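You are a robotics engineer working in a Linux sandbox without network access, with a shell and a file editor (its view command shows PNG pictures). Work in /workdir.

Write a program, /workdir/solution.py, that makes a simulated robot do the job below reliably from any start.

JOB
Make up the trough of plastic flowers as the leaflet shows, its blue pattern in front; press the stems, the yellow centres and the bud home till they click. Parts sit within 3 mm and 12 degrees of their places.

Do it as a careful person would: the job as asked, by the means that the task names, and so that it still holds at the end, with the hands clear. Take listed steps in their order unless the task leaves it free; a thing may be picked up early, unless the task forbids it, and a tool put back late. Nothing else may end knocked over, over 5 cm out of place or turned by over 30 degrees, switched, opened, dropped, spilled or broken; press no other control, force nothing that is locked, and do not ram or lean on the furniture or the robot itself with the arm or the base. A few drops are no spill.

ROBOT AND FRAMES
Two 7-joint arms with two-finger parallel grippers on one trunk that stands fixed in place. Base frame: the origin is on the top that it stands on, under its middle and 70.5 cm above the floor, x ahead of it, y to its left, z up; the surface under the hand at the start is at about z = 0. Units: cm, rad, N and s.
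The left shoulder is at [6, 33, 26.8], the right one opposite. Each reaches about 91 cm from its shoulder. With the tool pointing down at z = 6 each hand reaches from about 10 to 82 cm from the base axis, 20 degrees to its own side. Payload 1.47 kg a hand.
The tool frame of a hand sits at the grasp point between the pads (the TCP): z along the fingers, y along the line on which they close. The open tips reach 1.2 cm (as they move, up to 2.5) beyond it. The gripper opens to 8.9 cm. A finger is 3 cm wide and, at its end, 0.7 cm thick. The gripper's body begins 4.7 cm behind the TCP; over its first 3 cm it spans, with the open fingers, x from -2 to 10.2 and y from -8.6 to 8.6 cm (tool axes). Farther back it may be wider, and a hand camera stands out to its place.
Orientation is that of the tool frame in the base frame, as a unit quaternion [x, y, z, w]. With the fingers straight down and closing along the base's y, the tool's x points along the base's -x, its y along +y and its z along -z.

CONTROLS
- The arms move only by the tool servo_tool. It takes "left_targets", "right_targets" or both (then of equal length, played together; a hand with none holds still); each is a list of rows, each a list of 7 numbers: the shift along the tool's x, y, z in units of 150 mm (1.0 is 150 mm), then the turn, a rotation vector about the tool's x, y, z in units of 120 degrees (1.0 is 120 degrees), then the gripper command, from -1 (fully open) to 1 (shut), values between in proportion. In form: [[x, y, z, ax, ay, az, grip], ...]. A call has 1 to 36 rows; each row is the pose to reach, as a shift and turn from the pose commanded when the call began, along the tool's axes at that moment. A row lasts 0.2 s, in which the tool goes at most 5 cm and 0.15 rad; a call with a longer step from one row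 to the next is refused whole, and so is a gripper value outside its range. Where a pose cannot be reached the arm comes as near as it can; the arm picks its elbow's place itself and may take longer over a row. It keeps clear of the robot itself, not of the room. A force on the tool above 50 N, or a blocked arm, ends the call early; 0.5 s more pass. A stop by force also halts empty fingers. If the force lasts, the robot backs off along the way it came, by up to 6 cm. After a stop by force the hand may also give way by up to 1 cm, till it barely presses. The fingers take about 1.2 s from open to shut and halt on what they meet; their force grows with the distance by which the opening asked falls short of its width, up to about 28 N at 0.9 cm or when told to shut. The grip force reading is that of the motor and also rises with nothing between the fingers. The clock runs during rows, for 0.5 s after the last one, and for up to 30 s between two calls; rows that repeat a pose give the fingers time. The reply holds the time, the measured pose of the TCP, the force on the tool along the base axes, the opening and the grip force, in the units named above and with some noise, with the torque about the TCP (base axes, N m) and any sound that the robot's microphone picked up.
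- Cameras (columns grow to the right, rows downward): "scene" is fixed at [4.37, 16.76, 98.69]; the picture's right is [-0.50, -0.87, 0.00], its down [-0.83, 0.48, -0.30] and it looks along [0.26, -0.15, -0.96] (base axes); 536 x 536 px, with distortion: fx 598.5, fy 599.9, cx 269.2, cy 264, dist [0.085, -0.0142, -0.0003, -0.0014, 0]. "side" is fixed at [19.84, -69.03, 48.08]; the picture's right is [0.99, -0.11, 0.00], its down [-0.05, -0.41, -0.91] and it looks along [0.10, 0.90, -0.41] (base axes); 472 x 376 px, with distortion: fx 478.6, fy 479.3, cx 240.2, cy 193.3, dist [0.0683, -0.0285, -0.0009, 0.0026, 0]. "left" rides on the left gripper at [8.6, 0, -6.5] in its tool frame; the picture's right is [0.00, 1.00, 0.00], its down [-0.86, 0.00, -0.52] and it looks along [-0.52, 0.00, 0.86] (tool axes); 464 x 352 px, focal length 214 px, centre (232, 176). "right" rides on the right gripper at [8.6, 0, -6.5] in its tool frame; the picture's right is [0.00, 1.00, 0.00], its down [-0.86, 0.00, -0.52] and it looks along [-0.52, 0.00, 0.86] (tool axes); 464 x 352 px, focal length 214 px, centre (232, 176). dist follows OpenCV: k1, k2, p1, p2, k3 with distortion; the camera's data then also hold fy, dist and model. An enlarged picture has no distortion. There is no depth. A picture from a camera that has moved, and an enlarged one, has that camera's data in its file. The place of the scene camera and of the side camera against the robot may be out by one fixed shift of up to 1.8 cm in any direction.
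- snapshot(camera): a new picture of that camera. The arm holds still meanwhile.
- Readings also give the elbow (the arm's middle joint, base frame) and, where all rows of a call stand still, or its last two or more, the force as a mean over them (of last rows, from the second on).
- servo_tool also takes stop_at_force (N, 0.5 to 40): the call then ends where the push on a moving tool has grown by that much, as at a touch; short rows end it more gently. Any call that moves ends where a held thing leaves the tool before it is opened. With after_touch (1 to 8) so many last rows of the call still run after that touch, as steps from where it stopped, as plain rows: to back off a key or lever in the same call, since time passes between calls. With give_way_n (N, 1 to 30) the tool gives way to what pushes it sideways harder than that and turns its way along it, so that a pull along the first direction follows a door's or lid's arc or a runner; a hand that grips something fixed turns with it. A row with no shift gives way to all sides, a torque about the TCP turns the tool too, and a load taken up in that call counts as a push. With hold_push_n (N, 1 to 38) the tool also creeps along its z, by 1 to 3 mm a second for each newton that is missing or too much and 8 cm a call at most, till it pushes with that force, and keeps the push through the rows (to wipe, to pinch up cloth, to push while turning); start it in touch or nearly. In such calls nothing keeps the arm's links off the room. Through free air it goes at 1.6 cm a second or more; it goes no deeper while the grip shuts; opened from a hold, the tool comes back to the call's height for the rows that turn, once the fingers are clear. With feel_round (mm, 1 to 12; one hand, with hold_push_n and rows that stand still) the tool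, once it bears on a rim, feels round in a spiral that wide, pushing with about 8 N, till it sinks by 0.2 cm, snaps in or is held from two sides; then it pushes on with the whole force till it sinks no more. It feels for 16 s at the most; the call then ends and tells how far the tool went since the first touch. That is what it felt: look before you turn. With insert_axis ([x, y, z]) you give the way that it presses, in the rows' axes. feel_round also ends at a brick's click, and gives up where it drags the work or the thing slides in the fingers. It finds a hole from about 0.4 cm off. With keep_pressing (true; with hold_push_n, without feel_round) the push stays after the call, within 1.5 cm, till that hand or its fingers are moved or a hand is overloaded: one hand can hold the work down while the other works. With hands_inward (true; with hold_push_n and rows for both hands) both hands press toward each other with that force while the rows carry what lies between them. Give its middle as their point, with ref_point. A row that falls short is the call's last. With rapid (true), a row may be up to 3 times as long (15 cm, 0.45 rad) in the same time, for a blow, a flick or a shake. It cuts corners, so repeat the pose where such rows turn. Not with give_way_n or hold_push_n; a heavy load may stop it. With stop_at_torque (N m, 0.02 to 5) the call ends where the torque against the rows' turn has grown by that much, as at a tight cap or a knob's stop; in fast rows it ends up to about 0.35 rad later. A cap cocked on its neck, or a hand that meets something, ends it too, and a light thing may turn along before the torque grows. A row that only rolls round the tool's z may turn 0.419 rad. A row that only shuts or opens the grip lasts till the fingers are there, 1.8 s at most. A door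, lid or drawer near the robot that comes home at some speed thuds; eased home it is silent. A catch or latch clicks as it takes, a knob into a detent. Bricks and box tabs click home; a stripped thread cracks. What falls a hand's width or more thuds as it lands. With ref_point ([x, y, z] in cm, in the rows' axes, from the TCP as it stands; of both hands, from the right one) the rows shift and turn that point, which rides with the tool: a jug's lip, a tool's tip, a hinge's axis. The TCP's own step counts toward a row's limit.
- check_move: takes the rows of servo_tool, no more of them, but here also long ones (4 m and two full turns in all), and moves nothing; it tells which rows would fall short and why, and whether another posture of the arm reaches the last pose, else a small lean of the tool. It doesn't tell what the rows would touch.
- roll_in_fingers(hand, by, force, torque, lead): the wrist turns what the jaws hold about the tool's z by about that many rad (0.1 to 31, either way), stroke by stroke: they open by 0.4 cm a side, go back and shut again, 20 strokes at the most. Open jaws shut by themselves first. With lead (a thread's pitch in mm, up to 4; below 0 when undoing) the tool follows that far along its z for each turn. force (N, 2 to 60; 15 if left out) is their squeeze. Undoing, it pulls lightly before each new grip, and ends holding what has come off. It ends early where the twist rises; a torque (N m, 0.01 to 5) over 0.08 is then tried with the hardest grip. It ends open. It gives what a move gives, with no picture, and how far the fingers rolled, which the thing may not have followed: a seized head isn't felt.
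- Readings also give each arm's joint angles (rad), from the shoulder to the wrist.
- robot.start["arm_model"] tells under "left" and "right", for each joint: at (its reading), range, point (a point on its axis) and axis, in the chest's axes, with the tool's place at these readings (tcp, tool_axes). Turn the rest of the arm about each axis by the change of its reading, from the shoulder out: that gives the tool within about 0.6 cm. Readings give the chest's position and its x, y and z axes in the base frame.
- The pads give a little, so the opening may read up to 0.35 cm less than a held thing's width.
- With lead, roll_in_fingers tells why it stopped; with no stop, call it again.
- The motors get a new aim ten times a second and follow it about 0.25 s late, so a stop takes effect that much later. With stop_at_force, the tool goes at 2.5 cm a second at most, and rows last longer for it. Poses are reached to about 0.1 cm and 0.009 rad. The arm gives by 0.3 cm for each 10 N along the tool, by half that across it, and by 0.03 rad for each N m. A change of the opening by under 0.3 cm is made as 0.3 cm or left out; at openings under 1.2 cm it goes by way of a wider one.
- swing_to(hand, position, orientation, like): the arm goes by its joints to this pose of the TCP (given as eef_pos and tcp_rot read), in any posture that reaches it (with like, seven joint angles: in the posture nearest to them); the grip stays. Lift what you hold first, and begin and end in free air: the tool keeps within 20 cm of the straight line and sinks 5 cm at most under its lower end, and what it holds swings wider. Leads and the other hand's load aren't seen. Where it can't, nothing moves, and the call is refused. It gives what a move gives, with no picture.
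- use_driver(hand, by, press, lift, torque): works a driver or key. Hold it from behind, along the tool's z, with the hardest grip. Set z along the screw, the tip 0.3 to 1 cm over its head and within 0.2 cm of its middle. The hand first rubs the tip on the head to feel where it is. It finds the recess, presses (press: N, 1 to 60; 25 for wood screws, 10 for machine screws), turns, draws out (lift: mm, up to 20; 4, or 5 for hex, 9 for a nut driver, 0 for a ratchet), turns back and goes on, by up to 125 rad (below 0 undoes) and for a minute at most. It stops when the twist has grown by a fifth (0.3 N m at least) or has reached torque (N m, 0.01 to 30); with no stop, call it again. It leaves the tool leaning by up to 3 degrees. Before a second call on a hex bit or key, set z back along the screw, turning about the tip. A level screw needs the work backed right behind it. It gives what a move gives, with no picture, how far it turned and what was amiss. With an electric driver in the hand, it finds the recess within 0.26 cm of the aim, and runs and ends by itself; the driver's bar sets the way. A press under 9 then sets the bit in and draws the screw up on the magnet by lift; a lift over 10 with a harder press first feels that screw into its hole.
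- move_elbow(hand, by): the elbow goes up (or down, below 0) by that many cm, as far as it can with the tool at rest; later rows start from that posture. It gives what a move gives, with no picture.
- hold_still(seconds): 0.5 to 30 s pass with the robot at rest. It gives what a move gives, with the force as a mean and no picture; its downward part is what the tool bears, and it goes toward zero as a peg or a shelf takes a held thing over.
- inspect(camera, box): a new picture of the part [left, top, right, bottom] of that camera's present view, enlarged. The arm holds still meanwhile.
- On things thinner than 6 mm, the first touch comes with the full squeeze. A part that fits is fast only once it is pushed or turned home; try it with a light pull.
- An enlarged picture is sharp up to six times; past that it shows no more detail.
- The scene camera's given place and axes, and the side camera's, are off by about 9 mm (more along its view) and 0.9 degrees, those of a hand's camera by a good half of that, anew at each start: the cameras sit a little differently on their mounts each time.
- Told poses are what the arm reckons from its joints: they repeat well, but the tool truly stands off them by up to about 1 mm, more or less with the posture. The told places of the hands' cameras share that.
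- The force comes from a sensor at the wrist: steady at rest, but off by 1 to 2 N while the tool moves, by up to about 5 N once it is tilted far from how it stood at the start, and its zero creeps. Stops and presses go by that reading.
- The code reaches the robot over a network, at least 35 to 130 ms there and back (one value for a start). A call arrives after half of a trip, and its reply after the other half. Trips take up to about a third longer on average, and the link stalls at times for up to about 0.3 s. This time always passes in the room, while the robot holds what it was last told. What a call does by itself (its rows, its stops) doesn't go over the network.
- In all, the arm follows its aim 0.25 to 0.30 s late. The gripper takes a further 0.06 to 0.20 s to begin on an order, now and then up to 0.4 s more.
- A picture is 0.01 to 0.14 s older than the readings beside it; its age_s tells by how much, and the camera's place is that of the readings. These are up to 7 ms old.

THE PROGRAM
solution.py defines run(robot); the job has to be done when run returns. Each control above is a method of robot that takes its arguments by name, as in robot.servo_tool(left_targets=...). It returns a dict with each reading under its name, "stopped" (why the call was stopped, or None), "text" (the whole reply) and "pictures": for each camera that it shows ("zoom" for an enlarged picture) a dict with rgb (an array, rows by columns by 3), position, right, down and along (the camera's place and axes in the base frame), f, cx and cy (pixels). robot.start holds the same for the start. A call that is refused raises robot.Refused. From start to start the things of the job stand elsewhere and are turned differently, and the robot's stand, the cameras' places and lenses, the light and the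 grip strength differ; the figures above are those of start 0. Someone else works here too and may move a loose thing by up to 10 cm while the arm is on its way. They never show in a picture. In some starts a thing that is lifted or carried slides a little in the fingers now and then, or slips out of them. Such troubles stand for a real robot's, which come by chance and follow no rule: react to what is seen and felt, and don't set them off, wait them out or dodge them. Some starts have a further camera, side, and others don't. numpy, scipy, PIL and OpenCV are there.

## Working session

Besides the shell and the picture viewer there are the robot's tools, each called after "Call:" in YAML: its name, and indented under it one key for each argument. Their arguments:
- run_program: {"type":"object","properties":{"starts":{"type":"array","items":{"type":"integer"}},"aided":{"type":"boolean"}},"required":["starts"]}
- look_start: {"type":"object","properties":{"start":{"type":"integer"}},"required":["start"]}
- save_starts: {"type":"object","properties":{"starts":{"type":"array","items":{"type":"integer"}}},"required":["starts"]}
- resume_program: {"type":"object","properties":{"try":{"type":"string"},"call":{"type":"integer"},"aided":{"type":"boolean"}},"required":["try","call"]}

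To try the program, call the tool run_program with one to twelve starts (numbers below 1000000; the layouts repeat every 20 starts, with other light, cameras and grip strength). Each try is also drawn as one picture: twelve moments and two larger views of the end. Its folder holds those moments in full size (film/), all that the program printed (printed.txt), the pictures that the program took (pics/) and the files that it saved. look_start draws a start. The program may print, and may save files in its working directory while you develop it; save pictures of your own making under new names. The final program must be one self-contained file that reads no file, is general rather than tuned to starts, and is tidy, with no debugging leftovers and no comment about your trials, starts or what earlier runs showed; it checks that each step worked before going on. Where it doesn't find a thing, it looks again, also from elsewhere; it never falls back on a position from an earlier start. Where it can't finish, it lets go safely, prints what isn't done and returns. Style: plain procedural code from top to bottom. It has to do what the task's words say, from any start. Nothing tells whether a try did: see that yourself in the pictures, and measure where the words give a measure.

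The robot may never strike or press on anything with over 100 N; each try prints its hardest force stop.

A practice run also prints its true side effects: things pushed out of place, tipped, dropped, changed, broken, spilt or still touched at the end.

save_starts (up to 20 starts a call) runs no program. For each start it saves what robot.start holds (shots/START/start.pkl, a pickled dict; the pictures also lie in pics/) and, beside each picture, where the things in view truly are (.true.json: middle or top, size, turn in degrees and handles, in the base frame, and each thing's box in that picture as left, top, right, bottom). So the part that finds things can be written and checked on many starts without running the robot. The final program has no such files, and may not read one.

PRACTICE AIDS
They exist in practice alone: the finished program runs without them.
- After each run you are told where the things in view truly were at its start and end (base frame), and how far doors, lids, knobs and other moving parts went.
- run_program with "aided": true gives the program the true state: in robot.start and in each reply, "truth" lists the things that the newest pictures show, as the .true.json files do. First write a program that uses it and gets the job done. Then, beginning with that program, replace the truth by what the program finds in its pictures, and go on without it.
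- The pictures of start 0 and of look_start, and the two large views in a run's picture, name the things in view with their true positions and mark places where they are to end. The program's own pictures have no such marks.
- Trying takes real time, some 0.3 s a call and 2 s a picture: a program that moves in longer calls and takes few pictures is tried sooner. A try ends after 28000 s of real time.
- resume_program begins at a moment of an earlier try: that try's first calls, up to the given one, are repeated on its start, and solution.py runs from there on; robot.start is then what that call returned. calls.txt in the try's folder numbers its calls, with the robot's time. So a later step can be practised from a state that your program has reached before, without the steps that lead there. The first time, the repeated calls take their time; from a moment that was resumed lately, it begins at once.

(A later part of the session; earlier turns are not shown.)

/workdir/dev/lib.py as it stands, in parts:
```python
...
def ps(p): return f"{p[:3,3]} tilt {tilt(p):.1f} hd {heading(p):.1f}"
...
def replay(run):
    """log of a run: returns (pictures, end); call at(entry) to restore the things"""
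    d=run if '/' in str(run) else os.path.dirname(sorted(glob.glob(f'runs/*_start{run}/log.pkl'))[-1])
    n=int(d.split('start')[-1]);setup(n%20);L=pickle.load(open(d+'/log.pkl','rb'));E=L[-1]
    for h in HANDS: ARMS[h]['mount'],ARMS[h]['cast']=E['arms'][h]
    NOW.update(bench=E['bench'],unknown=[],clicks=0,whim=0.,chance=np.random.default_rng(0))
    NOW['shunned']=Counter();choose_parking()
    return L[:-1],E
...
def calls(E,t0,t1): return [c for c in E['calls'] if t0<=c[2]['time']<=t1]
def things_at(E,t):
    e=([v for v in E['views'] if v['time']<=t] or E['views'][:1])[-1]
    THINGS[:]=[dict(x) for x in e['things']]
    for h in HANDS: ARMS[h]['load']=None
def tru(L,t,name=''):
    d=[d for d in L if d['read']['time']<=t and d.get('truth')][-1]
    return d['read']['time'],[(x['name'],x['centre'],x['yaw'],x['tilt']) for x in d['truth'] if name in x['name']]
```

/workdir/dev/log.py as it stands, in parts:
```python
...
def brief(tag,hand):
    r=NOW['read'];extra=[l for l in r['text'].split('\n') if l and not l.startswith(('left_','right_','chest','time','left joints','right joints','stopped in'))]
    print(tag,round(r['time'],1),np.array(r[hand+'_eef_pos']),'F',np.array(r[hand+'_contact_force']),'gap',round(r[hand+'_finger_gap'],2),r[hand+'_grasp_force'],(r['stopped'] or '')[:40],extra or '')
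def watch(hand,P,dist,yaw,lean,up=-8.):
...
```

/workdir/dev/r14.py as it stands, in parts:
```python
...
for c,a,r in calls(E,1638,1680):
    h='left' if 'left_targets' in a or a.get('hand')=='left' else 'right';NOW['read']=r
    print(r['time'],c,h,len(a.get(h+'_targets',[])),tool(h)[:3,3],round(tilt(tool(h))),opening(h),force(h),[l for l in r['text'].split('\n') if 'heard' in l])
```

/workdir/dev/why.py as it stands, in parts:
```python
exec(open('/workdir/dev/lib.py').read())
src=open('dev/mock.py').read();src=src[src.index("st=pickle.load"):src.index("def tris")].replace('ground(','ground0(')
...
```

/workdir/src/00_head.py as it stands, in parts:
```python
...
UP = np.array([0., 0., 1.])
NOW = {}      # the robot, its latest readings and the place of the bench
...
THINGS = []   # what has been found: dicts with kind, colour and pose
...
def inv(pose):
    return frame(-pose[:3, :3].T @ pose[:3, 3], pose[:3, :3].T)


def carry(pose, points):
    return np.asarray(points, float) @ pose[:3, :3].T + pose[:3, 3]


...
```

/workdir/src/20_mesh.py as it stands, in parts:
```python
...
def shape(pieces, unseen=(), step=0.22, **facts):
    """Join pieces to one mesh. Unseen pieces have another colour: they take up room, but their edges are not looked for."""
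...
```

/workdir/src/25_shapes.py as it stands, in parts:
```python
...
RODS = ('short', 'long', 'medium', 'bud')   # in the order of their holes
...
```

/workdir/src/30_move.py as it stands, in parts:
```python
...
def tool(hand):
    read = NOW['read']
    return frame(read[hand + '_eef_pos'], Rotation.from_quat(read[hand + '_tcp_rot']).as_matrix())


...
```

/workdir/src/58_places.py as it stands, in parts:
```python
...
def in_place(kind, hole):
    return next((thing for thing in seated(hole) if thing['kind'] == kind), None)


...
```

```bash
cd /workdir; cat src/25_shapes.py src/40_see.py
```

```text
FOOT = [(0.01, 0), (0.38, 0), (0.49, 0.15), (0.49, 3.7)]
COLLAR = 4.06
PIN = 3.65
SOIL = 6.2
ROUND = 15
RODS = ('short', 'long', 'medium', 'bud')   # in the order of their holes
HOLES = np.array([[-7.5, 0, SOIL], [0, 0, SOIL], [7.5, 0, SOIL], [4.0, 2.4, SOIL]])
BLOOMS = ('red', 'pink', 'orange')
# The lines of the leaflet, in its order: kind, colour and hole.
LEAFLET = ([(RODS[hole], 'green', hole) for hole in (0, 2, 1)]
           + [(kind, 'green', hole) for kind in ('leaf', 'calyx') for hole in (0, 2, 1)]
           + [(kind, BLOOMS[hole], hole) for kind in ('large', 'small') for hole in (0, 2, 1)]
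           + [('centre', 'yellow', hole) for hole in (0, 2, 1)] + [('bud', 'green', 3)])
STACK = dict(calyx=0, large=1.16, small=1.76, centre=2.36)   # heights on the pin
FOOT_DEPTH = 2.5


def stem(length):
    shaft = [(0.7, 3.85), (0.7, COLLAR), (0.42, COLLAR), (0.42, length - PIN)]
    pin = [(0.26, length - PIN), (0.26, length - 0.12), (0.19, length), (0.01, length)]
    return shape(lathe(FOOT + shaft + pin, 14), period=ROUND)


def pads(gap):
    """The ends of the fingers in the tool frame."""
    pieces = []
    for side in (0, 180):
        pose = turned('z', side) @ frame([0.06 * (1 - side / 90), gap / 2, tip_reach(gap) - 2.03]) @ turned('x', -90)
        pieces += brick(1.5, 1.95, 0, 0.2, 0.28, pose) + brick(1.5, 2.06, 0.2, 0.7, 0.18, pose) + brick(0.72, 1.3, 0.7, 1.39, 0.35, pose)
    return shape(pieces)


SHAPES = dict(
    board=shape(brick(14.5, 27, 0, 0.8, pose=frame([3, 0, 0])), step=2),
    rack=shape(brick(2, 9.5, 0, 3)),
    trough=shape(slab([(10.4, 3.75, 0), (10.75, 4.1, 6.8), (10.4, 3.75, 6.8), (10.4, 3.75, SOIL), (0.01, 0.01, SOIL)], 0.6), period=360),
    short=stem(11.8), medium=stem(14.8), long=stem(17.8),
    bud=shape(lathe(FOOT + [(0.36, 3.7), (0.36, 14.8), (0.75, 15.33)], 14),
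              lathe([(0.75, 15.33), (0.8, 15.93), (0.98, 16.64), (0.81, 17.62), (0.19, 18.54), (0.01, 18.54)]), period=ROUND),
    leaf=shape(hub(0.79, 1.37) + petals(2, [
        [0.66, 0.52, 0.21, 0.02, -0.11], [1.21, 0.92, 0.94, -0.11, 0.12], [1.73, 1.18, 1.15, -0.03, 0.18],
        [2.35, 1.45, 1.09, 0.05, 0.2], [3.01, 1.62, 0.72, 0.09, 0.12], [3.61, 1.53, 0.12, 0.02, 0.03]]), period=180),
    calyx=shape(hub(0.8, 1.16) + petals(5, [
        [0.56, 0.66, 0.11, 0.04, 0.05], [0.92, 0.78, 0.41, -0.07, 0.09], [1.19, 0.88, 0.47, -0.04, 0.05],
        [1.5, 0.99, 0.42, -0.05, 0], [1.79, 1.02, 0.3, 0.08, 0.01]]), period=72),
    large=shape(hub(0.61, 0.6) + petals(6, [
        [0.55, 0.22, 0.3, 0.08, 0], [1.61, 0.48, 0.84, 0.15, -0.04], [2.49, 0.73, 1.22, 0.39, -0.11],
        [2.67, 1.01, 1.39, 0.38, -0.06], [2.82, 1.63, 1.18, 0.2, -0.09], [2.94, 2.06, 0.84, 0.12, 0.03],
        [3.0, 2.27, 0.43, 0.06, 0.01]]), period=60),
    small=shape(hub(0.61, 0.6) + petals(5, [
        [0.55, 0.2, 0.33, 0.11, 0], [1.29, 0.35, 0.78, 0.24, -0.03], [1.72, 0.45, 1.05, 0.35, -0.04],
        [1.85, 0.83, 1.14, 0.35, -0.09], [1.98, 1.43, 0.92, 0.26, 0.1], [2.04, 1.78, 0.65, 0.11, -0.07],
        [2.06, 1.86, 0.28, 0.05, 0.01]]), period=72),
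    centre=shape(lathe([(0.01, 0), (0.805, 0), (0.805, 1.57), (0.4, 1.99), (0.01, 1.99)]), period=ROUND))


# ---------------------------------------------------------------- seeing

LENS = frame([8.63, 0, -6.52]) @ turned('y', -31.15) @ turned('z', 90)
# Each colour is a stretch of (log red/green, log green/blue), from pale to deep.
HUES = [('green', (-0.17, 0.20), (-0.80, 1.00)), ('green', (-0.30, 0.27), (-1.00, 0.78)),
        ('red', (0.55, 0.04), (1.50, -0.03)), ('pink', (0.27, -0.15), (1.30, -0.70)),
        ('orange', (0.33, 0.62), (0.85, 1.20)), ('yellow', (0.09, 0.72), (0.13, 1.60)),
        ('wood', (0.09, 0.20), (0.15, 0.42)), ('grey', (0.02, 0.00), (-0.08, 0.03)),
        ('room', (-0.20, 0.05), (-0.70, 0.22)), ('room', (-0.25, -0.08), (-1.40, -0.30))]
COLOURS = ('green', 'red', 'pink', 'orange', 'yellow')
WOOD = np.array([0.13, 0.28])
SHARP = 0.15
NEAR = (0.35, 0.3, 0.2, 0.12, 0.08)   # how far a fit searches, round by round, from a good guess


def chroma(rgb):
    logs = np.log(rgb + 10.)
    return logs[..., :2] - logs[..., 1:]


def colour_cast(rgb):
    """How far the board's colour in this picture lies from its usual one."""
    values = chroma(rgb[::3, ::3].astype(np.float32))[rgb[::3, ::3].max(2) > 50]
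    middle = WOOD
    for _ in range(10):
        near = values[np.linalg.norm(values - middle, axis=1) < 0.13]
        if len(near) < 300:
            return np.zeros(2)
        middle = near.mean(0)
    return middle - WOOD


def likeness(view, colour):
    """For each pixel, from 0 to 1, how surely it has this colour."""
    if colour not in view['maps']:
        smooth = view['smooth']
        light = smooth.mean(2)
        usual = np.percentile(light[::4, ::4], 70)
        if colour == 'dark':
            lead = (0.58 * usual - light) / (0.05 * usual + 1)
        else:
            glare = np.clip((smooth[..., :2].min(2, keepdims=True) - 220) / 26, 0, 1)
            values = (chroma(smooth) - view['cast'].astype(np.float32)) * (1 + glare * np.float32([0, 1.8]))
            own, other = np.full((2, *light.shape), 9, np.float32)
            for name, pale, deep in HUES:
                x, y = values[..., 0] - pale[0], values[..., 1] - pale[1]
                dx, dy = deep[0] - pale[0], deep[1] - pale[1]
                share = np.clip((x * dx + y * dy) / (dx * dx + dy * dy), 0, 1)
                nearest = own if name == colour else other
                np.minimum(nearest, np.hypot(x - share * dx, y - share * dy), out=nearest)
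            lead = np.minimum((other - own) / 0.035, (smooth.max(2) - 14) / 3)
            if colour == 'yellow':
                lead = np.where(glare[..., 0] > 0, np.maximum(lead, 0), lead)
        view['maps'][colour] = (0.5 + 0.5 * np.tanh(lead / 2)).astype(np.float32)
    return view['maps'][colour]


def as_view(picture, hand=None):
    told = frame(picture['position'], np.array([picture['right'], picture['down'], picture['along']]).T)
    if hand:
        axes = Rotation.from_matrix([tool(hand)[:3, :3], (told @ inv(LENS))[:3, :3]]).mean().as_matrix()
        told = frame(tool(hand)[:3, 3], axes) @ LENS
    return dict(hand=hand, told=told, f=picture['f'], centre=np.array([picture['cx'], picture['cy']]) - 0.5,
                size=np.array(picture['rgb'].shape[1::-1]), maps={}, dist=picture.get('dist', (0, 0)),
                smooth=cv2.GaussianBlur(picture['rgb'].astype(np.float32), (0, 0), 0.9),
                cast=ARMS[hand]['cast'] if hand else colour_cast(picture['rgb']),
                gap=opening(hand) if hand else None)


def view_from(hand, pose):
    """The whole view that the hand's camera would have with the tool at this pose."""
    return dict(ARMS[hand]['view'], told=pose @ LENS, gap=opening(hand))


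def look(hand, points=None, margin=1.0):
    """A new view from the hand's camera, enlarged to these points and a margin round them."""
    if not NOW['settled']:
        order('hold_still', seconds=0.5)
    if points is None:
        return as_view(order('snapshot', camera=hand)['pictures'][hand], hand)
    whole = view_from(hand, tool(hand))
    spots, depth = pixels(whole, points)
    rim = (margin * whole['f'] / depth)[:, None]
    low, high = np.clip((spots - rim).min(0), 0, whole['size']), np.clip((spots + rim).max(0), 0, whole['size'])
    half = whole['size'] * np.clip(((high - low) / whole['size']).max(), 1 / 6, 0.99) / 2
    middle = np.clip((low + high) / 2, half, whole['size'] - half)
    box = np.round(np.r_[middle - half, middle + half]).astype(int).tolist()
    return as_view(order('inspect', camera=hand, box=box)['pictures']['zoom'], hand)


def eye(view):
    """The camera's true pose, from the told one and its measured seat on the hand."""
    return view['told'] @ ARMS[view['hand']]['mount'] if view['hand'] else view['told']


def tool_in(view):
    return view['told'] @ inv(LENS)


def in_tool(view):
    """The same view with the tool frame as its world, for what rides with the hand."""
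    return dict(view, told=LENS)


def pixels(view, points):
    """Where points fall in a view, and their depth."""
    seen = carry(inv(eye(view)), points)
    depth = np.maximum(seen[..., 2], 0.5)
    flat = seen[..., :2] / depth[..., None]
    square = np.minimum((flat ** 2).sum(-1, keepdims=True), 2)
    return flat * (1 + view['dist'][0] * square + view['dist'][1] * square ** 2) * view['f'] + view['centre'], depth


def within(view, spots, border=0):
    return ((spots > border) & (spots < view['size'] - 1 - border)).all(-1)


def sample(image, spots):
    return cv2.remap(image, np.clip(spots, -9, 9999).astype(np.float32), None, cv2.INTER_LINEAR)


def silhouette(view, form, pose, scale=1.0):
    spots = (pixels(view, carry(pose, form['points']))[0] + 0.5) * scale - 0.5
    mask = np.zeros((view['size'][::-1] * scale).astype(int), np.uint8)
    for corners in np.round(np.clip(spots, -2e4, 2e4) * 8).astype(np.int32)[form['faces']]:
        cv2.fillConvexPoly(mask, corners, 1, shift=3)
    return mask


def outline(view, form, pose, count=200):
    """Points of a shape that lie on its outline in a view, and the outward directions there."""
    spots = pixels(view, carry(pose, form['points']))[0]
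    a, b, c = spots[form['faces']].transpose(1, 0, 2)
    facing = (b - a)[:, 0] * (c - a)[:, 1] > (b - a)[:, 1] * (c - a)[:, 0]
    one, two = form['beside'].T
    edges = form['edges'][(facing[one] != facing[two]) | (one == two)]
    lines = spots[edges[:, 1]] - spots[edges[:, 0]]
    ends = np.r_[0, np.cumsum(np.minimum(np.linalg.norm(lines, axis=1), 3000))]
    marks = np.arange(0.5, ends[-1], 2.5)
    k = np.searchsorted(ends, marks) - 1
    share = ((marks - ends[k]) / (ends[k + 1] - ends[k]))[:, None]
    points = form['points'][edges[k, 0]] * (1 - share) + form['points'][edges[k, 1]] * share
    spots, across = pixels(view, carry(pose, points))[0], unit(lines[k] @ [[0, 1], [-1, 0]])
    keep = np.flatnonzero(within(view, spots, 7))
    mask = silhouette(view, form, pose)
    left, right = (mask[tuple(np.round(spots[keep] + s * across[keep]).astype(int).T[::-1])].astype(int) for s in (-2, 2))
    across[keep] *= (left - right)[:, None]
    keep = keep[left != right]
    keep = keep[np.linspace(0, len(keep) - 1, min(count, len(keep))).astype(int)]
    return points[keep], across[keep]


def finger_zones(gap):
    tip, y = tip_reach(gap), gap / 2
    zones = [(frame([0, 0, -12]), (3, 5.3, 7.7))]
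    for side in (1, -1):
        zones += [(frame([0, side * (y + 0.35), tip - 2.05]), (1.56, 0.41, 2.11)),
                  (frame([0, side * (y + 1.0), tip - 2.4]), (0.81, 0.36, 1.76)),
                  (frame([0, side * (y + 2.2), tip - 7]), (2.15, 2.1, 3.15))]
    return zones


def in_sight(view, points, others=(), zones=(), fingers=True):
    """Which points the camera sees past its own fingers, the points of other things and zones."""
    spots, depth = pixels(view, points)
    free = within(view, spots, 1)
    if 'blind' in view:
        free[free] = view['blind'][tuple(spots[free].round().astype(int).T[::-1])] == 0
    if fingers and view['hand']:
        zones = [*zones, *((tool_in(view) @ pose, half) for pose, half in finger_zones(view['gap']))]
    for pose, half in zones:
        origin = carry(inv(pose), eye(view)[:3, 3])
        rays = carry(inv(pose), points) - origin + 1e-9
        a, b = (-np.array(half) - origin) / rays, (half - origin) / rays
        enter, leave = np.minimum(a, b).max(-1), np.maximum(a, b).min(-1)
        free &= ~((enter < leave) & (enter < 1) & (leave > 0))
    if len(others) and free.any():
        cell = 0.15 * view['f'] / np.median(depth[free])
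        near, theirs = pixels(view, others)
        shown = within(view, near, -cell)
        nearest = np.full((view['size'] / cell).astype(int) + 4, 999, np.float32)
        np.minimum.at(nearest, tuple((near[shown] / cell + 1).astype(int).T), theirs[shown])
        nearest = cv2.erode(nearest, np.ones((3, 3)))
        free[free] = nearest[tuple((spots[free] / cell + 1).astype(int).T)] > depth[free] - 0.2
    return free


def blind_to(view, things):
    """The same view without the places where these things are, be they in front or behind."""
    blind = np.zeros(view['size'][::-1], np.uint8)
    for thing in things:
        form = SHAPES[thing['kind']]
        spot, depth = pixels(view, carry(thing['pose'], form['middle']))
        if depth > 3 and within(view, spot, -2 * form['radius'] * view['f'] / depth):
            width = 2 * int(0.22 * view['f'] / depth + 1.5) + 1
            blind |= cv2.dilate(silhouette(view, form, thing['pose']), np.ones((width, width)))
    return dict(view, blind=blind)


def find_edges(view, colour, spots, across, reach, any_edge):
    """How far out from each spot the colour ends, in pixels, and whether it plainly does.

    With any_edge, a sharp change of shade counts too, though for less.
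    """
    steps = np.arange(-reach - 5, reach + 6)
    line = spots[:, None] + steps[:, None] * across[:, None]
    aside = across[:, None] @ [[0, 1], [-1, 0]]
    shade = sum(sample(view['smooth'], line + s * aside) for s in (-1, 0, 1)) / 3
    slope = np.linalg.norm(np.gradient(np.sqrt(shade + 20), axis=1), axis=2)
    alike = ndimage.uniform_filter1d(sample(likeness(view, colour), line), 3, axis=1)
    drop = alike[:, 1:-9] - alike[:, 9:-1]
    if colour == 'green':
        vivid = ndimage.uniform_filter1d(np.linalg.norm(chroma(shade), axis=2), 3, axis=1)
        drop = np.maximum(drop, alike[:, 1:-9] * (vivid[:, 1:-9] - vivid[:, 9:-1]))
    drop = np.maximum(drop, 0.35 * any_edge * (slope[:, 5:-5] > SHARP))
    peak = (slope[:, 5:-5] >= slope[:, 4:-6]) & (slope[:, 5:-5] >= slope[:, 6:-4])
    score = peak * np.sqrt(slope[:, 5:-5]) * (drop > 0.3) * drop * within(view, line[:, 5:-5], 5) / (1 + (steps[5:-5] / reach) ** 2)
    rows, best = np.arange(len(spots)), score.argmax(1)
    before, at, after = (slope[rows, best + 5 + s] for s in (-1, 0, 1))
    return best - reach + np.clip((after - before) / (2 * (2 * at - before - after) + 1e-6), -0.5, 0.5), score.max(1) > 0


def fit(form, colour, pose, views, others=(), doubt=(1, 1, 1, 20, 20, 20), reaches=(0.7, 0.5, 0.3, 0.2, 0.12, 0.08),
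        fingers=True, pivot=None, stretch=1e-4, any_edge=False):
    """Move a shape till its outline lies on the edges of its colour in all the views.

    doubt is how far off the given pose may be along and about the axes of the pivot, a frame on the shape,
    and stretch how far off its size may be. Returns the pose and the share of the visible outline that was found.
    """
    pivot = frame(form['middle']) if pivot is None else pivot
    start, change, drift = pose @ pivot, np.zeros(7), np.zeros((len(views), 2))
    prior = 1 / np.r_[doubt[:3], np.radians(doubt[3:]), stretch, [0.025] * drift.size] ** 2

    def placed(by):
        return nudged(start, by[:6]) @ np.diag([*[1 + by[6]] * 3, 1]) @ inv(pivot)

    found = 0.
    for reach in reaches:
        rows, gaps, weights, good, total = [], [], [], 0, 0
        now, varied = placed(change), [placed(change + step) for step in np.eye(7) * 1e-4]
        for k, view in enumerate(views):
            points, across = outline(view, form, now)
            free = in_sight(view, carry(now, points), others, fingers=fingers)
            points, across = points[free], across[free]
            if len(points) < 8:
                continue
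            spots, depth = pixels(view, carry(now, points))
            size = depth / view['f']
            gap, plain = find_edges(view, colour, spots + drift[k] / size[:, None], across, int(np.clip(reach / size.mean(), 2, 70)), any_edge)
            row = np.zeros((len(points), len(prior)))
            for j, other in enumerate(varied):
                row[:, j] = ((pixels(view, carry(other, points))[0] - spots) * across).sum(1) * size / 1e-4
            row[:, 7 + 2 * k:9 + 2 * k] = across
            rows.append(row[plain])
            gaps.append((gap * size)[plain])
            weights.append(np.full(plain.sum(), 40 / max(len(points), 60) / (0.012 + 0.2 * size.mean()) ** 2))
            good += (plain & (abs(gap) * size < 0.04 + size)).sum()
            total += len(points)
        if not total or sum(map(len, gaps)) < 8:
            return pose, 0.
        rows, gaps, weights = np.vstack(rows), np.concatenate(gaps), np.concatenate(weights)
        step, state = np.zeros(len(prior)), np.r_[change, drift.ravel()]
        for width in reach * np.array([0.6, 0.4, 0.25, 0.2]):
            trust = weights / (1 + ((gaps - rows @ step) / width) ** 2) ** 2
            step = np.linalg.solve(rows.T * trust @ rows + np.diag(prior), rows.T * trust @ gaps - prior * state)
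        change, drift, found = change + step[:7], drift + step[7:].reshape(-1, 2), good / total
    return nudged(start, change[:6]) @ inv(pivot), found
```

```bash
cd /workdir; awk '$1>=560 && $1<=1010' runs/033_start72/notes.txt | cut -c1-170 | head -70; echo; awk '$1>=960 && $1<=1330' runs/033_start74/notes.txt | cut -c1-170 | head -60
```

```text
568 thread (0, 0) left 4.03 entry 7.74 lean -14 yaw 152 off [ 0.06 -0.01] [ 0.5 -0.4 -0.3]
572 thread (1, 0) left 3.89 entry 7.74 lean -14 yaw 152 off [0.04 0.  ] [ 0.1 -0.3  0.2]
576 thread (-1, 0) left 3.88 entry 7.74 lean -14 yaw 152 off [0.07 0.03] [ 2.1 -1.2  0.2]
580 thread (0, 1) left 3.90 entry 7.74 lean -14 yaw 152 off [0.07 0.06] [0.3 0.  0.7]
584 thread (0, -1) left 3.89 entry 7.74 lean -14 yaw 152 off [ 0.03 -0.02] [ 0.  -1.2  0.4]
589 thread (1, 1) left 3.88 entry 7.74 lean -14 yaw 152 off [0.03 0.12] [0.3 0.1 0.4]
593 thread (-1, -1) left 3.99 entry 7.74 lean -14 yaw 152 off [-0.04  0.02] [-0.1 -0.7  0.5]
601 thread (1, -1) left -0.02 entry 7.74 lean -14 yaw 152 off [-0.02  0.03] [-0.1 -0.3 -0.2]
615 examine-leaf s1.00 [30.53 20.43  9.36] d [ 0.04 -0.07 -0.07] r [-0.  0.  2.] T0
615 SEAT leaf 0 [ 0.07 -0.04 -0.07] T0 spin 2 False
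641 examine-leaf s1.04 [42.6  35.54  1.67] d [0.06 0.19 0.04] r [ 1. -0. -0.] T0
646 GRIP leaf green right c13 lean -15 yaw 270 w2.29 gap 1.93 F4.3 [-0.3 -0.3 -0.3] off [-0.03  0.05  0.  ] seat
649 grasp-leaf s1.00 w1.00 [-0.26 -0.02  3.14] d [-0.02 -0.02 -0.06] r [ 0. -0.  0.] gap 1.93
667 pin-medium s1.00 [30.5   5.57 19.33] d [0.08 0.02 0.03] r [ 0. -0. -0.] 
668 grasp-leaf s0.98 w0.98 [-0.26 -0.02  3.15] d [-0.    0.    0.01] r [ 0. -0.  0.] gap 1.93
678 thread (0, 0) left 4.05 entry 7.99 lean -15 yaw 330 off [0.03 0.01] [ 0.5 -0.7 -0.4]
681 thread (1, 0) left 4.21 entry 7.99 lean -15 yaw 330 off [0.03 0.02] [-0.3 -0.4  0. ]
688 thread (-1, 0) left 2.87 entry 7.99 lean -15 yaw 330 off [0.01 0.03] [0.  0.  0.1]
692 thread (0, 1) left 2.81 entry 7.99 lean -15 yaw 330 off [0.06 0.01] [ 0.1 -1.2 -0.2]
704 examine-leaf s0.99 [30.46  5.63  9.39] d [-0.04  0.06 -0.04] r [ 0. -0.  5.] T0
704 SEAT leaf 2 [-0.07  0.04 -0.04] T0 spin 5 False
740 examine-leaf s1.03 [33.44 35.51  1.64] d [-0.09  0.2   0.02] r [1. 0. 0.] T0
748 GRIP leaf green left c19 lean 30 yaw 90 w1.58 gap 1.29 F8.5 [-0.4 -0.6  1. ] off [ 0.05 -0.01 -0.04] seat
752 grasp-leaf s1.00 w1.00 [-1.25  0.    2.89] d [-0.02  0.    0.03] r [ 0. -0. -0.] gap 1.29
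768 pin-long s0.99 [30.42 13.   22.37] d [-0.02 -0.04  0.07] r [-0.  0.  0.] 
769 grasp-leaf s1.00 w0.99 [-1.19  0.02  2.79] d [ 0.06  0.01 -0.11] r [ 2. -0. -3.] gap 1.29
778 thread (0, 0) left 9.51 entry 13.19 lean 30 yaw 146 off [0.06 0.01] [-0.5 -1.   0.3]
782 thread (1, 0) left 9.48 entry 13.19 lean 30 yaw 146 off [-0.04  0.03] [-0.7 -0.2  0.1]
790 thread (-1, 0) left 7.17 entry 13.19 lean 30 yaw 146 off [-0.01  0.05] [ 0.4 -1.4  0. ]
797 thread (0, 1) left 5.42 entry 13.19 lean 30 yaw 146 off [-0.01  0.02] [-0.1  0.   0.1]
804 examine-leaf s1.00 [30.3  12.98  9.31] d [-0.12 -0.02 -0.12] r [ 0.  1. 10.] T1
804 SEAT leaf 1 [-0.1  -0.08 -0.12] T1 spin 10 False
804 TROUBLE the green leaf does not sit as it should
898 trough [30.51 12.88  0.8 ] -90.00000000000001 26.821815490722656 [30.44 13.05  0.8 ]
898 found [] []
958 examine-leaf s0.99 [30.4  13.03  9.39] d [0.09 0.04 0.08] r [-0. -0. -0.] T0
970 TROUBLE the fingers met something on their way to the leaf

965 down [35.9  31.21  0.79] lean -15 yaw 300 [-0.3 -0.8 -0.1]
983 examine-leaf s0.95 [35.63 31.75  1.79] d [-0.27  0.54  0.13] r [-66. -38.   1.] T76
1004 examine-leaf s0.96 [35.69 31.73  1.78] d [ 0.06 -0.02 -0.01] r [-0.  0.  0.] T76
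1018 TEXT stopped in row 1 (right hand): the held thing left the tool; the commanded pose is now the measured one ['stopped in row 1 (right hand): the held thing left the
1018 GRIP leaf green right c43 lean 14 yaw 121 w7.21 gap 6.83 F10.3 [-0.3 -0.5 -0.3] off [-0.06  0.02  0.02] stage
1021 grasp-leaf s0.99 w0.99 [-2.65  0.01  1.17] d [-0.07  0.01  0.3 ] r [ 0. -0. -0.] gap 6.16
1057 down [29.89 -3.31  0.79] lean 60 yaw 150 [ 0.2 -1.2 -1. ]
1118 examine-leaf s0.90 [30.   -3.2   1.64] d [ 0.11  0.11 -0.02] r [0. 0. 8.] T0
1130 GRIP leaf green left c13 lean -30 yaw 247 w1.58 gap 1.68 F15.7 [ 0.1 -1.9  3.3] off [-0.03 -0.15  0.26] seat
1134 grasp-leaf s0.62 w0.53 [1.22 0.05 3.18] d [-0.02  0.03 -0.03] r [5. 0. 7.] gap 1.68
1134 grasp-leaf s0.69 w0.69 [1.74 0.05 2.75] d [ 0.51  0.04 -0.46] r [-1. 36. -1.] gap 1.68
1149 pin-long s0.98 [30.44 13.04 22.26] d [ 0.02  0.1  -0.04] r [-0.  0.  0.] 
1150 grasp-leaf s0.59 w0.59 [1.2  0.02 3.17] d [-0.04  0.   -0.03] r [ 3. -1.  5.] gap 1.64
1150 grasp-leaf s0.72 w0.72 [ 2.34 -0.04  3.49] d [ 1.1  -0.05  0.28] r [ 1. 48.  1.] gap 1.64
1165 thread (0, 0) left 0.00 entry 10.99 lean -30 yaw 330 off [-0.05 -0.07] [ 0.  -0.9 -0.7]
1178 examine-leaf s0.99 [30.39 13.14  9.33] d [-0.05  0.11 -0.1 ] r [ 0. -0. 43.] T0
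1178 SEAT leaf 1 [-0.1   0.07 -0.1 ] T0 spin 43 False
1178 TROUBLE the green leaf does not sit as it should
1292 trough [30.52 12.92  0.8 ] -90.00000000000001 23.287887573242188 [30.42 12.94  0.8 ]
1292 gone small pink 0.0
1292 found [('small', 'pink', array([32.8 , 10.82,  7.76]), 10)] []
```

```bash
cd /workdir; grep -h "SEAT leaf" runs/03[0-3]_start*/notes.txt | awk '{print $4, $(NF-1)}' | sort | awk '{a[$1]=a[$1]" "$2} END{for(k in a) print k, a[k]}'; for k in calyx large small; do echo $k; grep -h "SEAT $k" runs/03[0-3]_start*/notes.txt | awk '{printf "%s ", $(NF-1)}'; echo; done
```

```text
0  -0 -0 -0 -1 -1 -1 -1 -1 -2 -3 -3 0 0 0 0 0 0 0 0 1 2 2 2
1  -0 -0 -0 -0 -1 -1 -1 -1 -5 0 0 0 0 0 0 1 1 10 4 43 6
2  -0 -0 -0 -0 -0 -0 -0 -0 -1 -1 -1 -1 -11 -2 -4 -5 0 0 1 2 2 2 5
calyx
0 3 0 -1 -1 -1 -0 1 0 1 -0 -1 -3 1 1 0 1 -0 -2 -3 -2 -4 1 1 -1 -1 -1 -3 -0 -1 -1 -1 0 0 2 -3 -0 -1 1 -1 -1 0 -1 -0 0 -0 0 -0 -0 -1 -2 -0 1 -1 0 0 -3 
large
-0 1 2 0 0 -0 3 1 1 0 1 1 -0 1 1 1 1 1 3 1 1 1 1 0 0 2 0 -0 1 0 1 0 -0 1 1 -1 -0 1 -0 2 -1 -0 1 1 5 1 1 1 1 0 2 0 2 1 -0 1 1 
small
1 1 0 -2 -4 1 -1 -4 -1 1 2 1 1 1 0 3 0 1 -0 0 0 2 -1 5 0 3 -0 -0 -0 2 2 0 0 -0 -2 0 1 1 2 2 2 1 1 1 1 1 -0 2 0 1 1 2 -0 -2 1 -2 -2 -0 1 0 
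```

```bash
cd /workdir; awk '$1>=958 && $1<=1700' runs/033_start72/notes.txt | cut -c1-170 | head -30; cat > dev/q1.py <<'E'
exec(open('dev/lib.py').read())
L,E=replay('runs/033_start72')
for c in calls(E,955,975):
    r=c[2];h='left' if 'left_targets' in c[1] or c[1].get('hand')=='left' or c[1].get('camera')=='left' else 'right'
    NOW['read']=r;P=tool(h)
    print(c[0],h,round(r['time'],1),P[:3,3],'z',P[:3,2],'y',P[:3,1],r[h+'_finger_gap'],r[h+'_contact_force'],r['stopped'])
print(tru(L,960,'lea'))
print(tru(L,5000,'lea'))
E
python dev/q1.py
```

```text
958 examine-leaf s0.99 [30.4  13.03  9.39] d [0.09 0.04 0.08] r [-0. -0. -0.] T0
970 TROUBLE the fingers met something on their way to the leaf
1040 trough [30.51 12.88  0.8 ] -90.00000000000001 27.298582077026367 [30.44 13.05  0.8 ]
1040 found [] []
1102 examine-leaf s0.97 [30.39 13.03  9.34] d [-0.    0.   -0.05] r [-0.  0. -0.] T0
1113 TROUBLE the fingers met something on their way to the leaf
1178 trough [30.51 12.88  0.8 ] -90.00000000000001 27.473587036132812 [30.44 13.05  0.8 ]
1178 found [] []
1204 examine-leaf s0.99 [30.29 12.97  9.3 ] d [-0.1  -0.05 -0.04] r [-0.  0.  0.] T1
1215 TROUBLE the fingers met something on their way to the leaf
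1318 trough [30.51 12.88  0.8 ] -90.00000000000001 28.411853790283203 [30.44 13.05  0.8 ]
1318 found [] []
1376 examine-leaf s0.99 [30.39 13.    9.39] d [0.1  0.03 0.09] r [ 0. -0. -0.] T0
1400 examine-leaf s0.99 [30.38 13.16  9.33] d [-0.    0.16 -0.05] r [ 1. -0.  0.] T0
1412 TROUBLE the fingers met something on their way to the leaf
1488 trough [30.51 12.88  0.8 ] -90.00000000000001 26.74262237548828 [30.44 13.05  0.8 ]
1488 found [] []
1545 examine-leaf s0.97 [30.39 13.14  9.34] d [ 0.01 -0.02  0.01] r [-0. -0.  0.] T0
1556 TROUBLE the fingers met something on their way to the leaf
1636 trough [30.51 12.88  0.8 ] -90.00000000000001 27.006471633911133 [30.44 13.05  0.8 ]
1636 found [] []
1689 examine-leaf s0.98 [30.38 13.12  9.32] d [-0.01 -0.02 -0.03] r [0. 0. 0.] T0
servo_tool right 955.8 [31.21  3.1  28.21] z [-0.483  0.178 -0.857] y [0.344 0.939 0.001] 2.24 [-0.2, -0.5, -0.7] None
hold_still right 956.8 [31.22  3.19 28.11] z [-0.484  0.176 -0.857] y [ 0.343  0.939 -0.001] 2.24 [-0.3, -0.4, -0.5] None
servo_tool right 958.5 [30.43 12.99 28.1 ] z [-0.481  0.171 -0.86 ] y [ 0.34   0.94  -0.004] 2.24 [-0.3, -0.2, -0.7] None
servo_tool right 964.9 [30.55 12.9  28.1 ] z [-0.471  0.166 -0.866] y [ 0.341  0.94  -0.006] 2.24 [-0.3, -0.7, -0.7] None
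servo_tool right 970.3 [30.56 13.01 17.03] z [-0.471  0.166 -0.866] y [ 0.341  0.94  -0.006] 2.24 [-0.3, -0.9, 0.1] stopped in row 24 (right hand): the force on the tool changed by as much as was asked; the commanded pose now lies on the row's line, as far along as the tool got
servo_tool right 971.7 [30.59 12.98 19.  ] z [-0.469  0.167 -0.867] y [ 0.342  0.94  -0.004] 2.24 [-0.2, -0.5, -0.6] None
servo_tool right 973.9 [30.58 13.   27.06] z [-0.469  0.165 -0.868] y [ 0.339  0.941 -0.005] 2.24 [-0.2, -0.6, -0.6] None
(956.8, [('leaf pair', [30.5, 20.5, 9.4], 152.0, 0), ('leaf pair', [30.4, 13.1, 9.4], -20.0, 0), ('leaf pair', [30.4, 5.5, 9.4], -25.0, 0)])
(2867.7, [('leaf pair', [30.4, 20.5, 9.4], 152.0, 0), ('leaf pair', [30.3, 13.1, 9.4], -20.0, 0), ('leaf pair', [30.4, 5.5, 9.4], -25.0, 0)])
```

```bash
cd /workdir; cat > dev/q1.py <<'E'
exec(open('dev/lib.py').read())
L,E=replay('runs/033_start72')
things_at(E,959)
for t in THINGS:
    if t['kind'] in RODS+('leaf',): print(t['kind'],ps(t['pose']),t.get('hole'))
for t0,t1 in((960,971),(1104,1114),(1206,1216),(1402,1413),(1547,1557),(770,798)):
  for c in calls(E,t0,t1):
    r=c[2];h='left' if 'left_targets' in c[1] or c[1].get('hand')=='left' or c[1].get('camera')=='left' else 'right'
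    NOW['read']=r;P=tool(h)
    if r['stopped']:
        st=in_place('long',1);top=carry(st['pose'],17.8*UP)
        print(h,round(r['time'],1),P[:3,3],'lean',round(np.degrees(np.arctan2(P[2,0],-P[2,2]))),r[h+'_finger_gap'],r[h+'_contact_force'],r[h+'_torque'],'top in tool',carry(inv(P),top),'last row',np.array(c[1][h+'_targets'][-1][:3])*15,len(c[1][h+'_targets']),r['stopped'][:18])
E
python dev/q1.py
```

```text
short [30.492 20.506  4.5  ] tilt 0.0 hd -90.2 0
long [30.423 13.005  4.5  ] tilt 0.0 hd -90.2 1
bud [44.007  5.422  0.798] tilt 0.2 hd -0.0 None
medium [30.502  5.566  4.5  ] tilt 0.0 hd -90.2 2
leaf [30.492 20.506  8.56 ] tilt 0.0 hd -30.2 0
leaf [30.295 12.983  8.437] tilt 0.6 hd -19.9 None
leaf [30.502  5.566  8.56 ] tilt 0.0 hd -30.2 2
right 970.3 [30.56 13.01 17.03] lean 30 2.24 [-0.3, -0.9, 0.1] [0.12, 0.02, -0.05] top in tool [ 2.742 -0.082 -4.502] last row [-7.444  0.164 13.   ] 30 stopped in row 24 
right 1112.9 [31.9  12.41 17.16] lean 15 2.91 [-0.3, -0.9, 0.3] [0.14, 0.0, -0.03] top in tool [ 2.886  0.02  -4.542] last row [-3.919 -0.045 14.524] 31 stopped in row 23 
left 1215.2 [31.83 12.4  17.12] lean 15 2.97 [-0.2, -1.1, 1.1] [0.18, -0.04, -0.05] top in tool [ 2.842  0.036 -4.593] last row [-3.955  0.208 14.479] 31 stopped in row 24 
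right 1412.1 [30.31 13.22 16.95] lean 30 2.24 [-0.2, -1.0, 0.8] [0.13, -0.03, 0.08] top in tool [ 2.833  0.105 -4.544] last row [-7.371 -0.007 12.955] 30 stopped in row 24 
right 1556.1 [28.91 13.7  17.04] lean 15 2.97 [-0.4, -1.1, -0.5] [0.15, -0.04, 0.04] top in tool [ 2.974  0.108 -4.646] last row [-3.883  0.05  14.498] 31 stopped in row 24 
left 777.6 [30.78 12.8  21.63] lean 30 1.57 [-0.5, -1.0, 0.3] [0.13, -0.09, -0.09] top in tool [ 0.691 -0.033 -0.373] last row [-6.159  0.011 10.695] 36 stopped in row 10 
left 782.2 [30.74 12.78 21.6 ] lean 30 1.6 [-0.7, -0.2, 0.1] [0.08, -0.09, -0.06] top in tool [ 0.688  0.006 -0.41 ] last row [-0.675  0.014  1.192] 14 stopped in row 8 (
left 789.6 [30.66 12.88 19.29] lean 30 1.6 [0.4, -1.4, 0.0] [0.09, -0.11, -0.07] top in tool [ 1.741 -0.042 -2.47 ] last row [-4.408 -0.01   7.526] 35 stopped in row 8 (
left 796.6 [30.68 12.76 17.54] lean 30 1.6 [-0.1, 0.0, 0.1] [0.15, -0.1, -0.08] top in tool [ 2.683  0.048 -3.947] last row [-3.209 -0.036  5.539] 26 stopped in row 6 (
```

```bash
cd /workdir; ls runs/033_start72/ | head -5; ls runs/033_start72/film | head -30; python - <<'E'
import cv2
im=cv2.imread('start0/pics/000_side.png');print(im.shape)
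cv2.imwrite('dev/v.png',cv2.resize(im,None,fx=2.2,fy=2.2,interpolation=cv2.INTER_CUBIC))
E
```

```text
calls.txt
film
film.png
log.pkl
n_0181.1_examine-centre_0.jpg
00_0s.png
01_56s.png
02_147s.png
03_266s.png
04_418s.png
05_640s.png
06_1035s.png
07_1280s.png
08_1581s.png
09_1946s.png
10_2406s.png
11_2896s.png
(376, 472, 3)
```

View /workdir/dev/v.png

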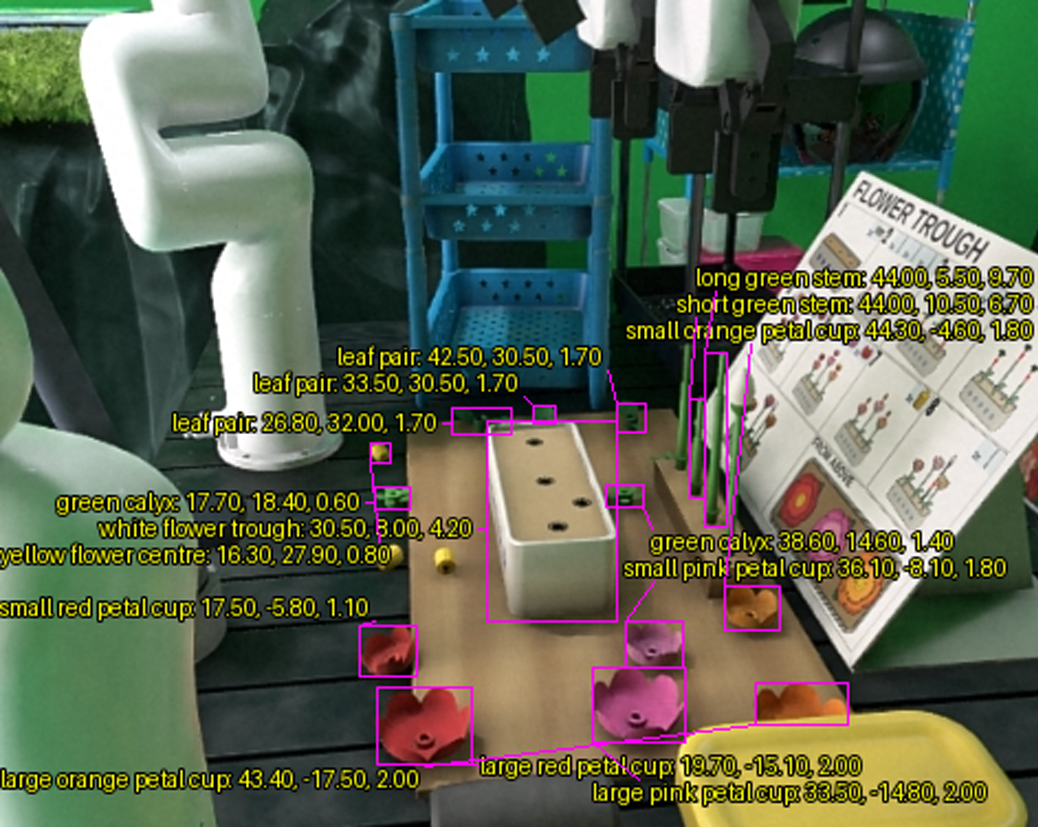

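```bash
cd /workdir; python - <<'E'
import cv2,glob,numpy as np
fs=sorted(glob.glob('runs/033_start72/film/*.png'))
ims=[cv2.imread(f) for f in fs[3:9]];print(ims[0].shape)
ims=[cv2.resize(i,(640,int(640*i.shape[0]/i.shape[1]))) for i in ims]
cv2.imwrite('dev/v.png',np.vstack([np.hstack(ims[:3]),np.hstack(ims[3:])]))
E
```

```text
(400, 640, 3)
```

View /workdir/dev/v.png

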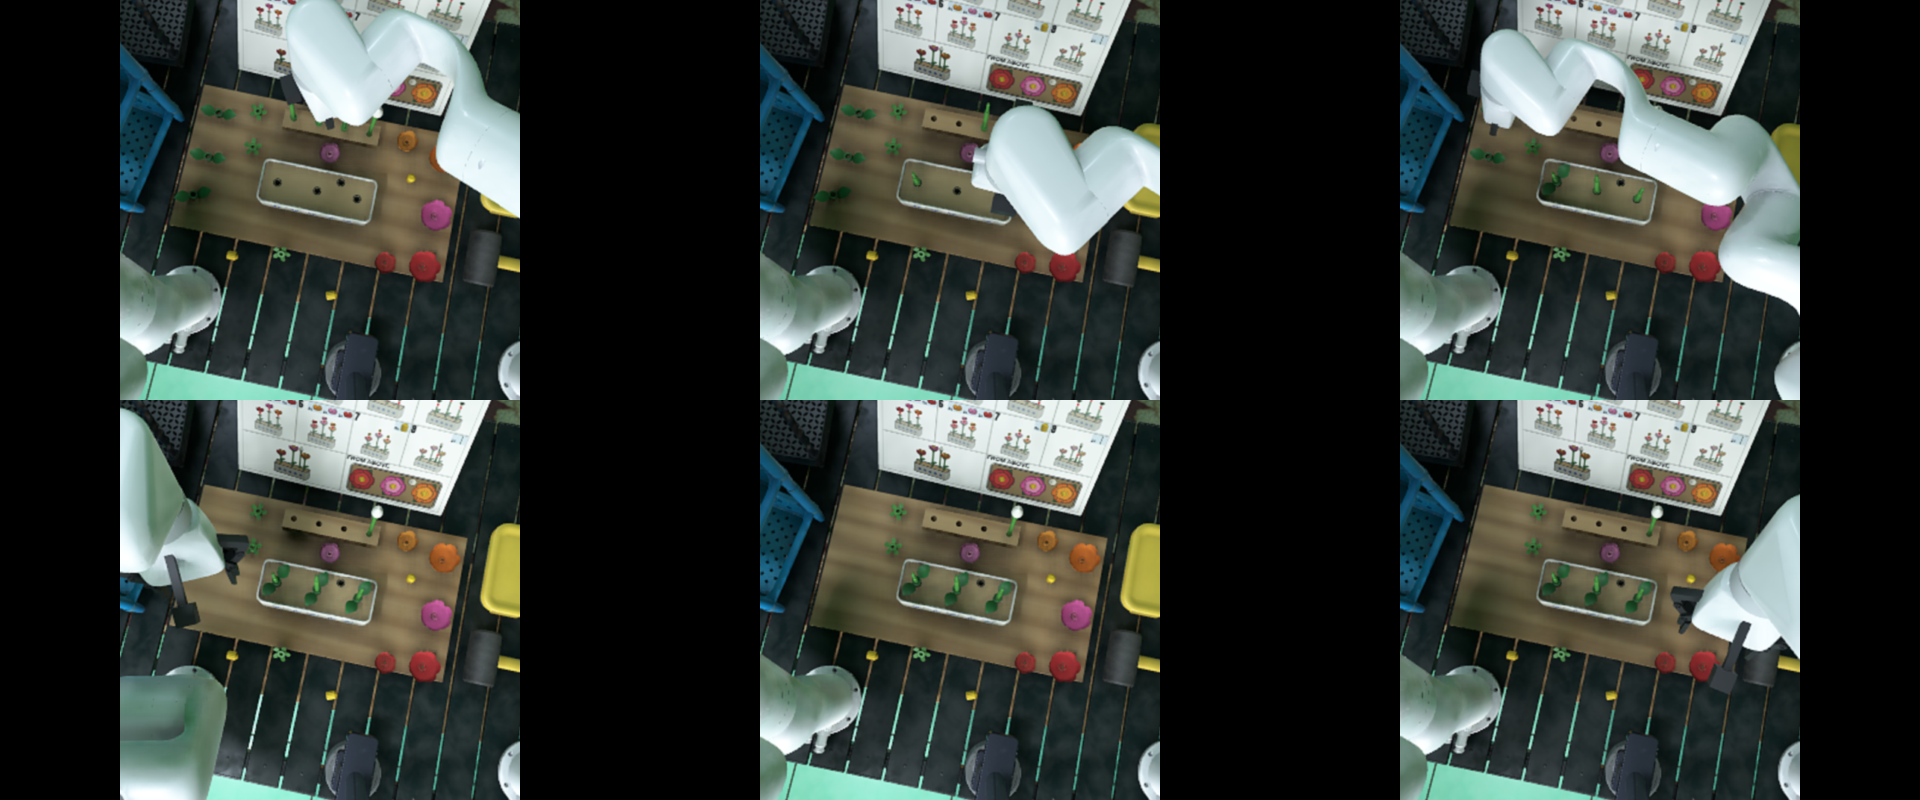

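```bash
cd /workdir; grep -h -B12 "SEAT leaf" runs/03[0-3]_start*/notes.txt | grep -E "thread|SEAT leaf" | awk '/thread/{n++; last=$0} /SEAT/{split(last,a,"left "); print $4, "tries",n, "left " substr(a[2],1,36), "spin",$(NF-1); n=0}' | sort -k1,1 -k9,9n | column -c 200; cat dev/t12.py
```

```text
def run(robot):
    NOW.update(robot=robot, read=robot.start, settled=True, clicks=0)
    h='left';ARMS[h]=dict(gap=2.05-.55);P=tool(h)
    def show(tag):
        order('hold_still',seconds=.5);print(tag,(inv(P)@tool(h))[:3,3],force(h)@P[:3,:3],np.array(NOW['read'][h+'_torque'])@P[:3,:3],opening(h),NOW['read'][h+'_grasp_force'])
    show('start');order('inspect',camera=h,box=[150,130,310,290])
    for k in range(12):
        slide(h,-.15*UP);show(k)
        if k in(3,11): order('inspect',camera=h,box=[150,130,310,290])
        if abs(force(h)).max()>14: break
    set_gap(h,2.5);show('open');order('inspect',camera=h,box=[150,130,310,290])bash: column: command not found
```

```bash
cd /workdir; python - <<'E'
import glob,re,collections
R=collections.defaultdict(list)
for f in sorted(glob.glob('runs/03[0-3]_start*/notes.txt')):
    th=[]
    for l in open(f):
        if ' thread ' in l: th.append(re.search(r'left (\S+) entry (\S+) lean (\S+)',l).groups())
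        if 'GRIP' in l: th=[]
        if 'SEAT leaf' in l and th:
            w=l.split();R[(w[3],round(int(th[-1][2])/15)*15)].append(f"{len(th)}x l{float(th[-1][0]):.1f}/d{[7.74,13.74,10.74][int(w[3])]-float(th[-1][1]):.1f} s{w[-2]}");th=[]
for k in sorted(R): print(k,' | '.join(R[k]))
E
```

```text
('0', -30) 2x l-0.1/d0.0 s0 | 1x l-0.0/d0.0 s-0
('0', -15) 3x l-0.1/d0.0 s1 | 1x l-0.1/d0.0 s0 | 1x l-0.0/d0.0 s0 | 2x l2.7/d0.0 s-1 | 2x l-0.0/d0.0 s-1 | 2x l0.1/d0.0 s-1 | 8x l-0.0/d0.0 s2 | 1x l0.0/d0.0 s0 | 1x l-0.0/d0.0 s0 | 4x l3.0/d0.0 s2 | 2x l-0.0/d0.0 s0 | 2x l-0.0/d0.0 s-1 | 2x l-0.1/d0.0 s-0
('0', 0) 1x l-0.1/d0.5 s0 | 1x l-0.1/d0.5 s2 | 2x l-0.1/d0.5 s-2
('0', 15) 3x l2.5/d0.0 s-1 | 11x l2.9/d0.0 s-0 | 2x l2.8/d0.0 s-3
('1', -30) 1x l-0.1/d2.8 s6 | 1x l-0.2/d2.8 s1 | 1x l0.0/d2.8 s43 | 2x l-0.0/d3.3 s-0
('1', 15) 2x l4.3/d1.1 s-5 | 2x l4.3/d1.1 s4 | 2x l4.3/d1.1 s-1 | 3x l4.4/d1.1 s1 | 2x l4.2/d1.1 s-1
('1', 30) 3x l1.6/d0.6 s-1 | 2x l1.0/d0.6 s0 | 3x l1.1/d0.6 s0 | 3x l1.1/d0.6 s-0 | 4x l5.4/d0.6 s10 | 2x l1.2/d0.6 s0 | 4x l1.1/d0.6 s-1 | 3x l1.0/d0.6 s-0 | 3x l1.1/d0.6 s-0 | 2x l2.9/d0.6 s0
('1', 45) 3x l-0.1/d1.7 s0 | 1x l-0.1/d1.7 s0
('2', -30) 2x l-0.1/d0.0 s-0 | 2x l-0.0/d0.0 s-2 | 1x l-0.1/d0.0 s0
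('2', -15) 1x l-0.1/d3.3 s-1 | 1x l-0.1/d2.8 s-0 | 4x l2.8/d2.8 s5 | 2x l2.9/d2.8 s-11
('2', 0) 6x l2.6/d3.3 s-5 | 1x l-0.1/d3.3 s-1 | 1x l-0.1/d3.3 s2 | 1x l-0.0/d3.3 s-1 | 1x l0.0/d3.3 s-0
('2', 15) 1x l-0.1/d2.8 s2 | 1x l-0.0/d2.8 s-4
('2', 30) 1x l-0.0/d0.0 s-0 | 1x l-0.0/d0.0 s-0 | 2x l-0.1/d0.0 s1 | 1x l-0.0/d0.0 s-0 | 2x l-0.0/d0.0 s-0 | 3x l2.1/d0.0 s-1 | 2x l-0.0/d0.0 s0 | 2x l2.5/d0.0 s2
```

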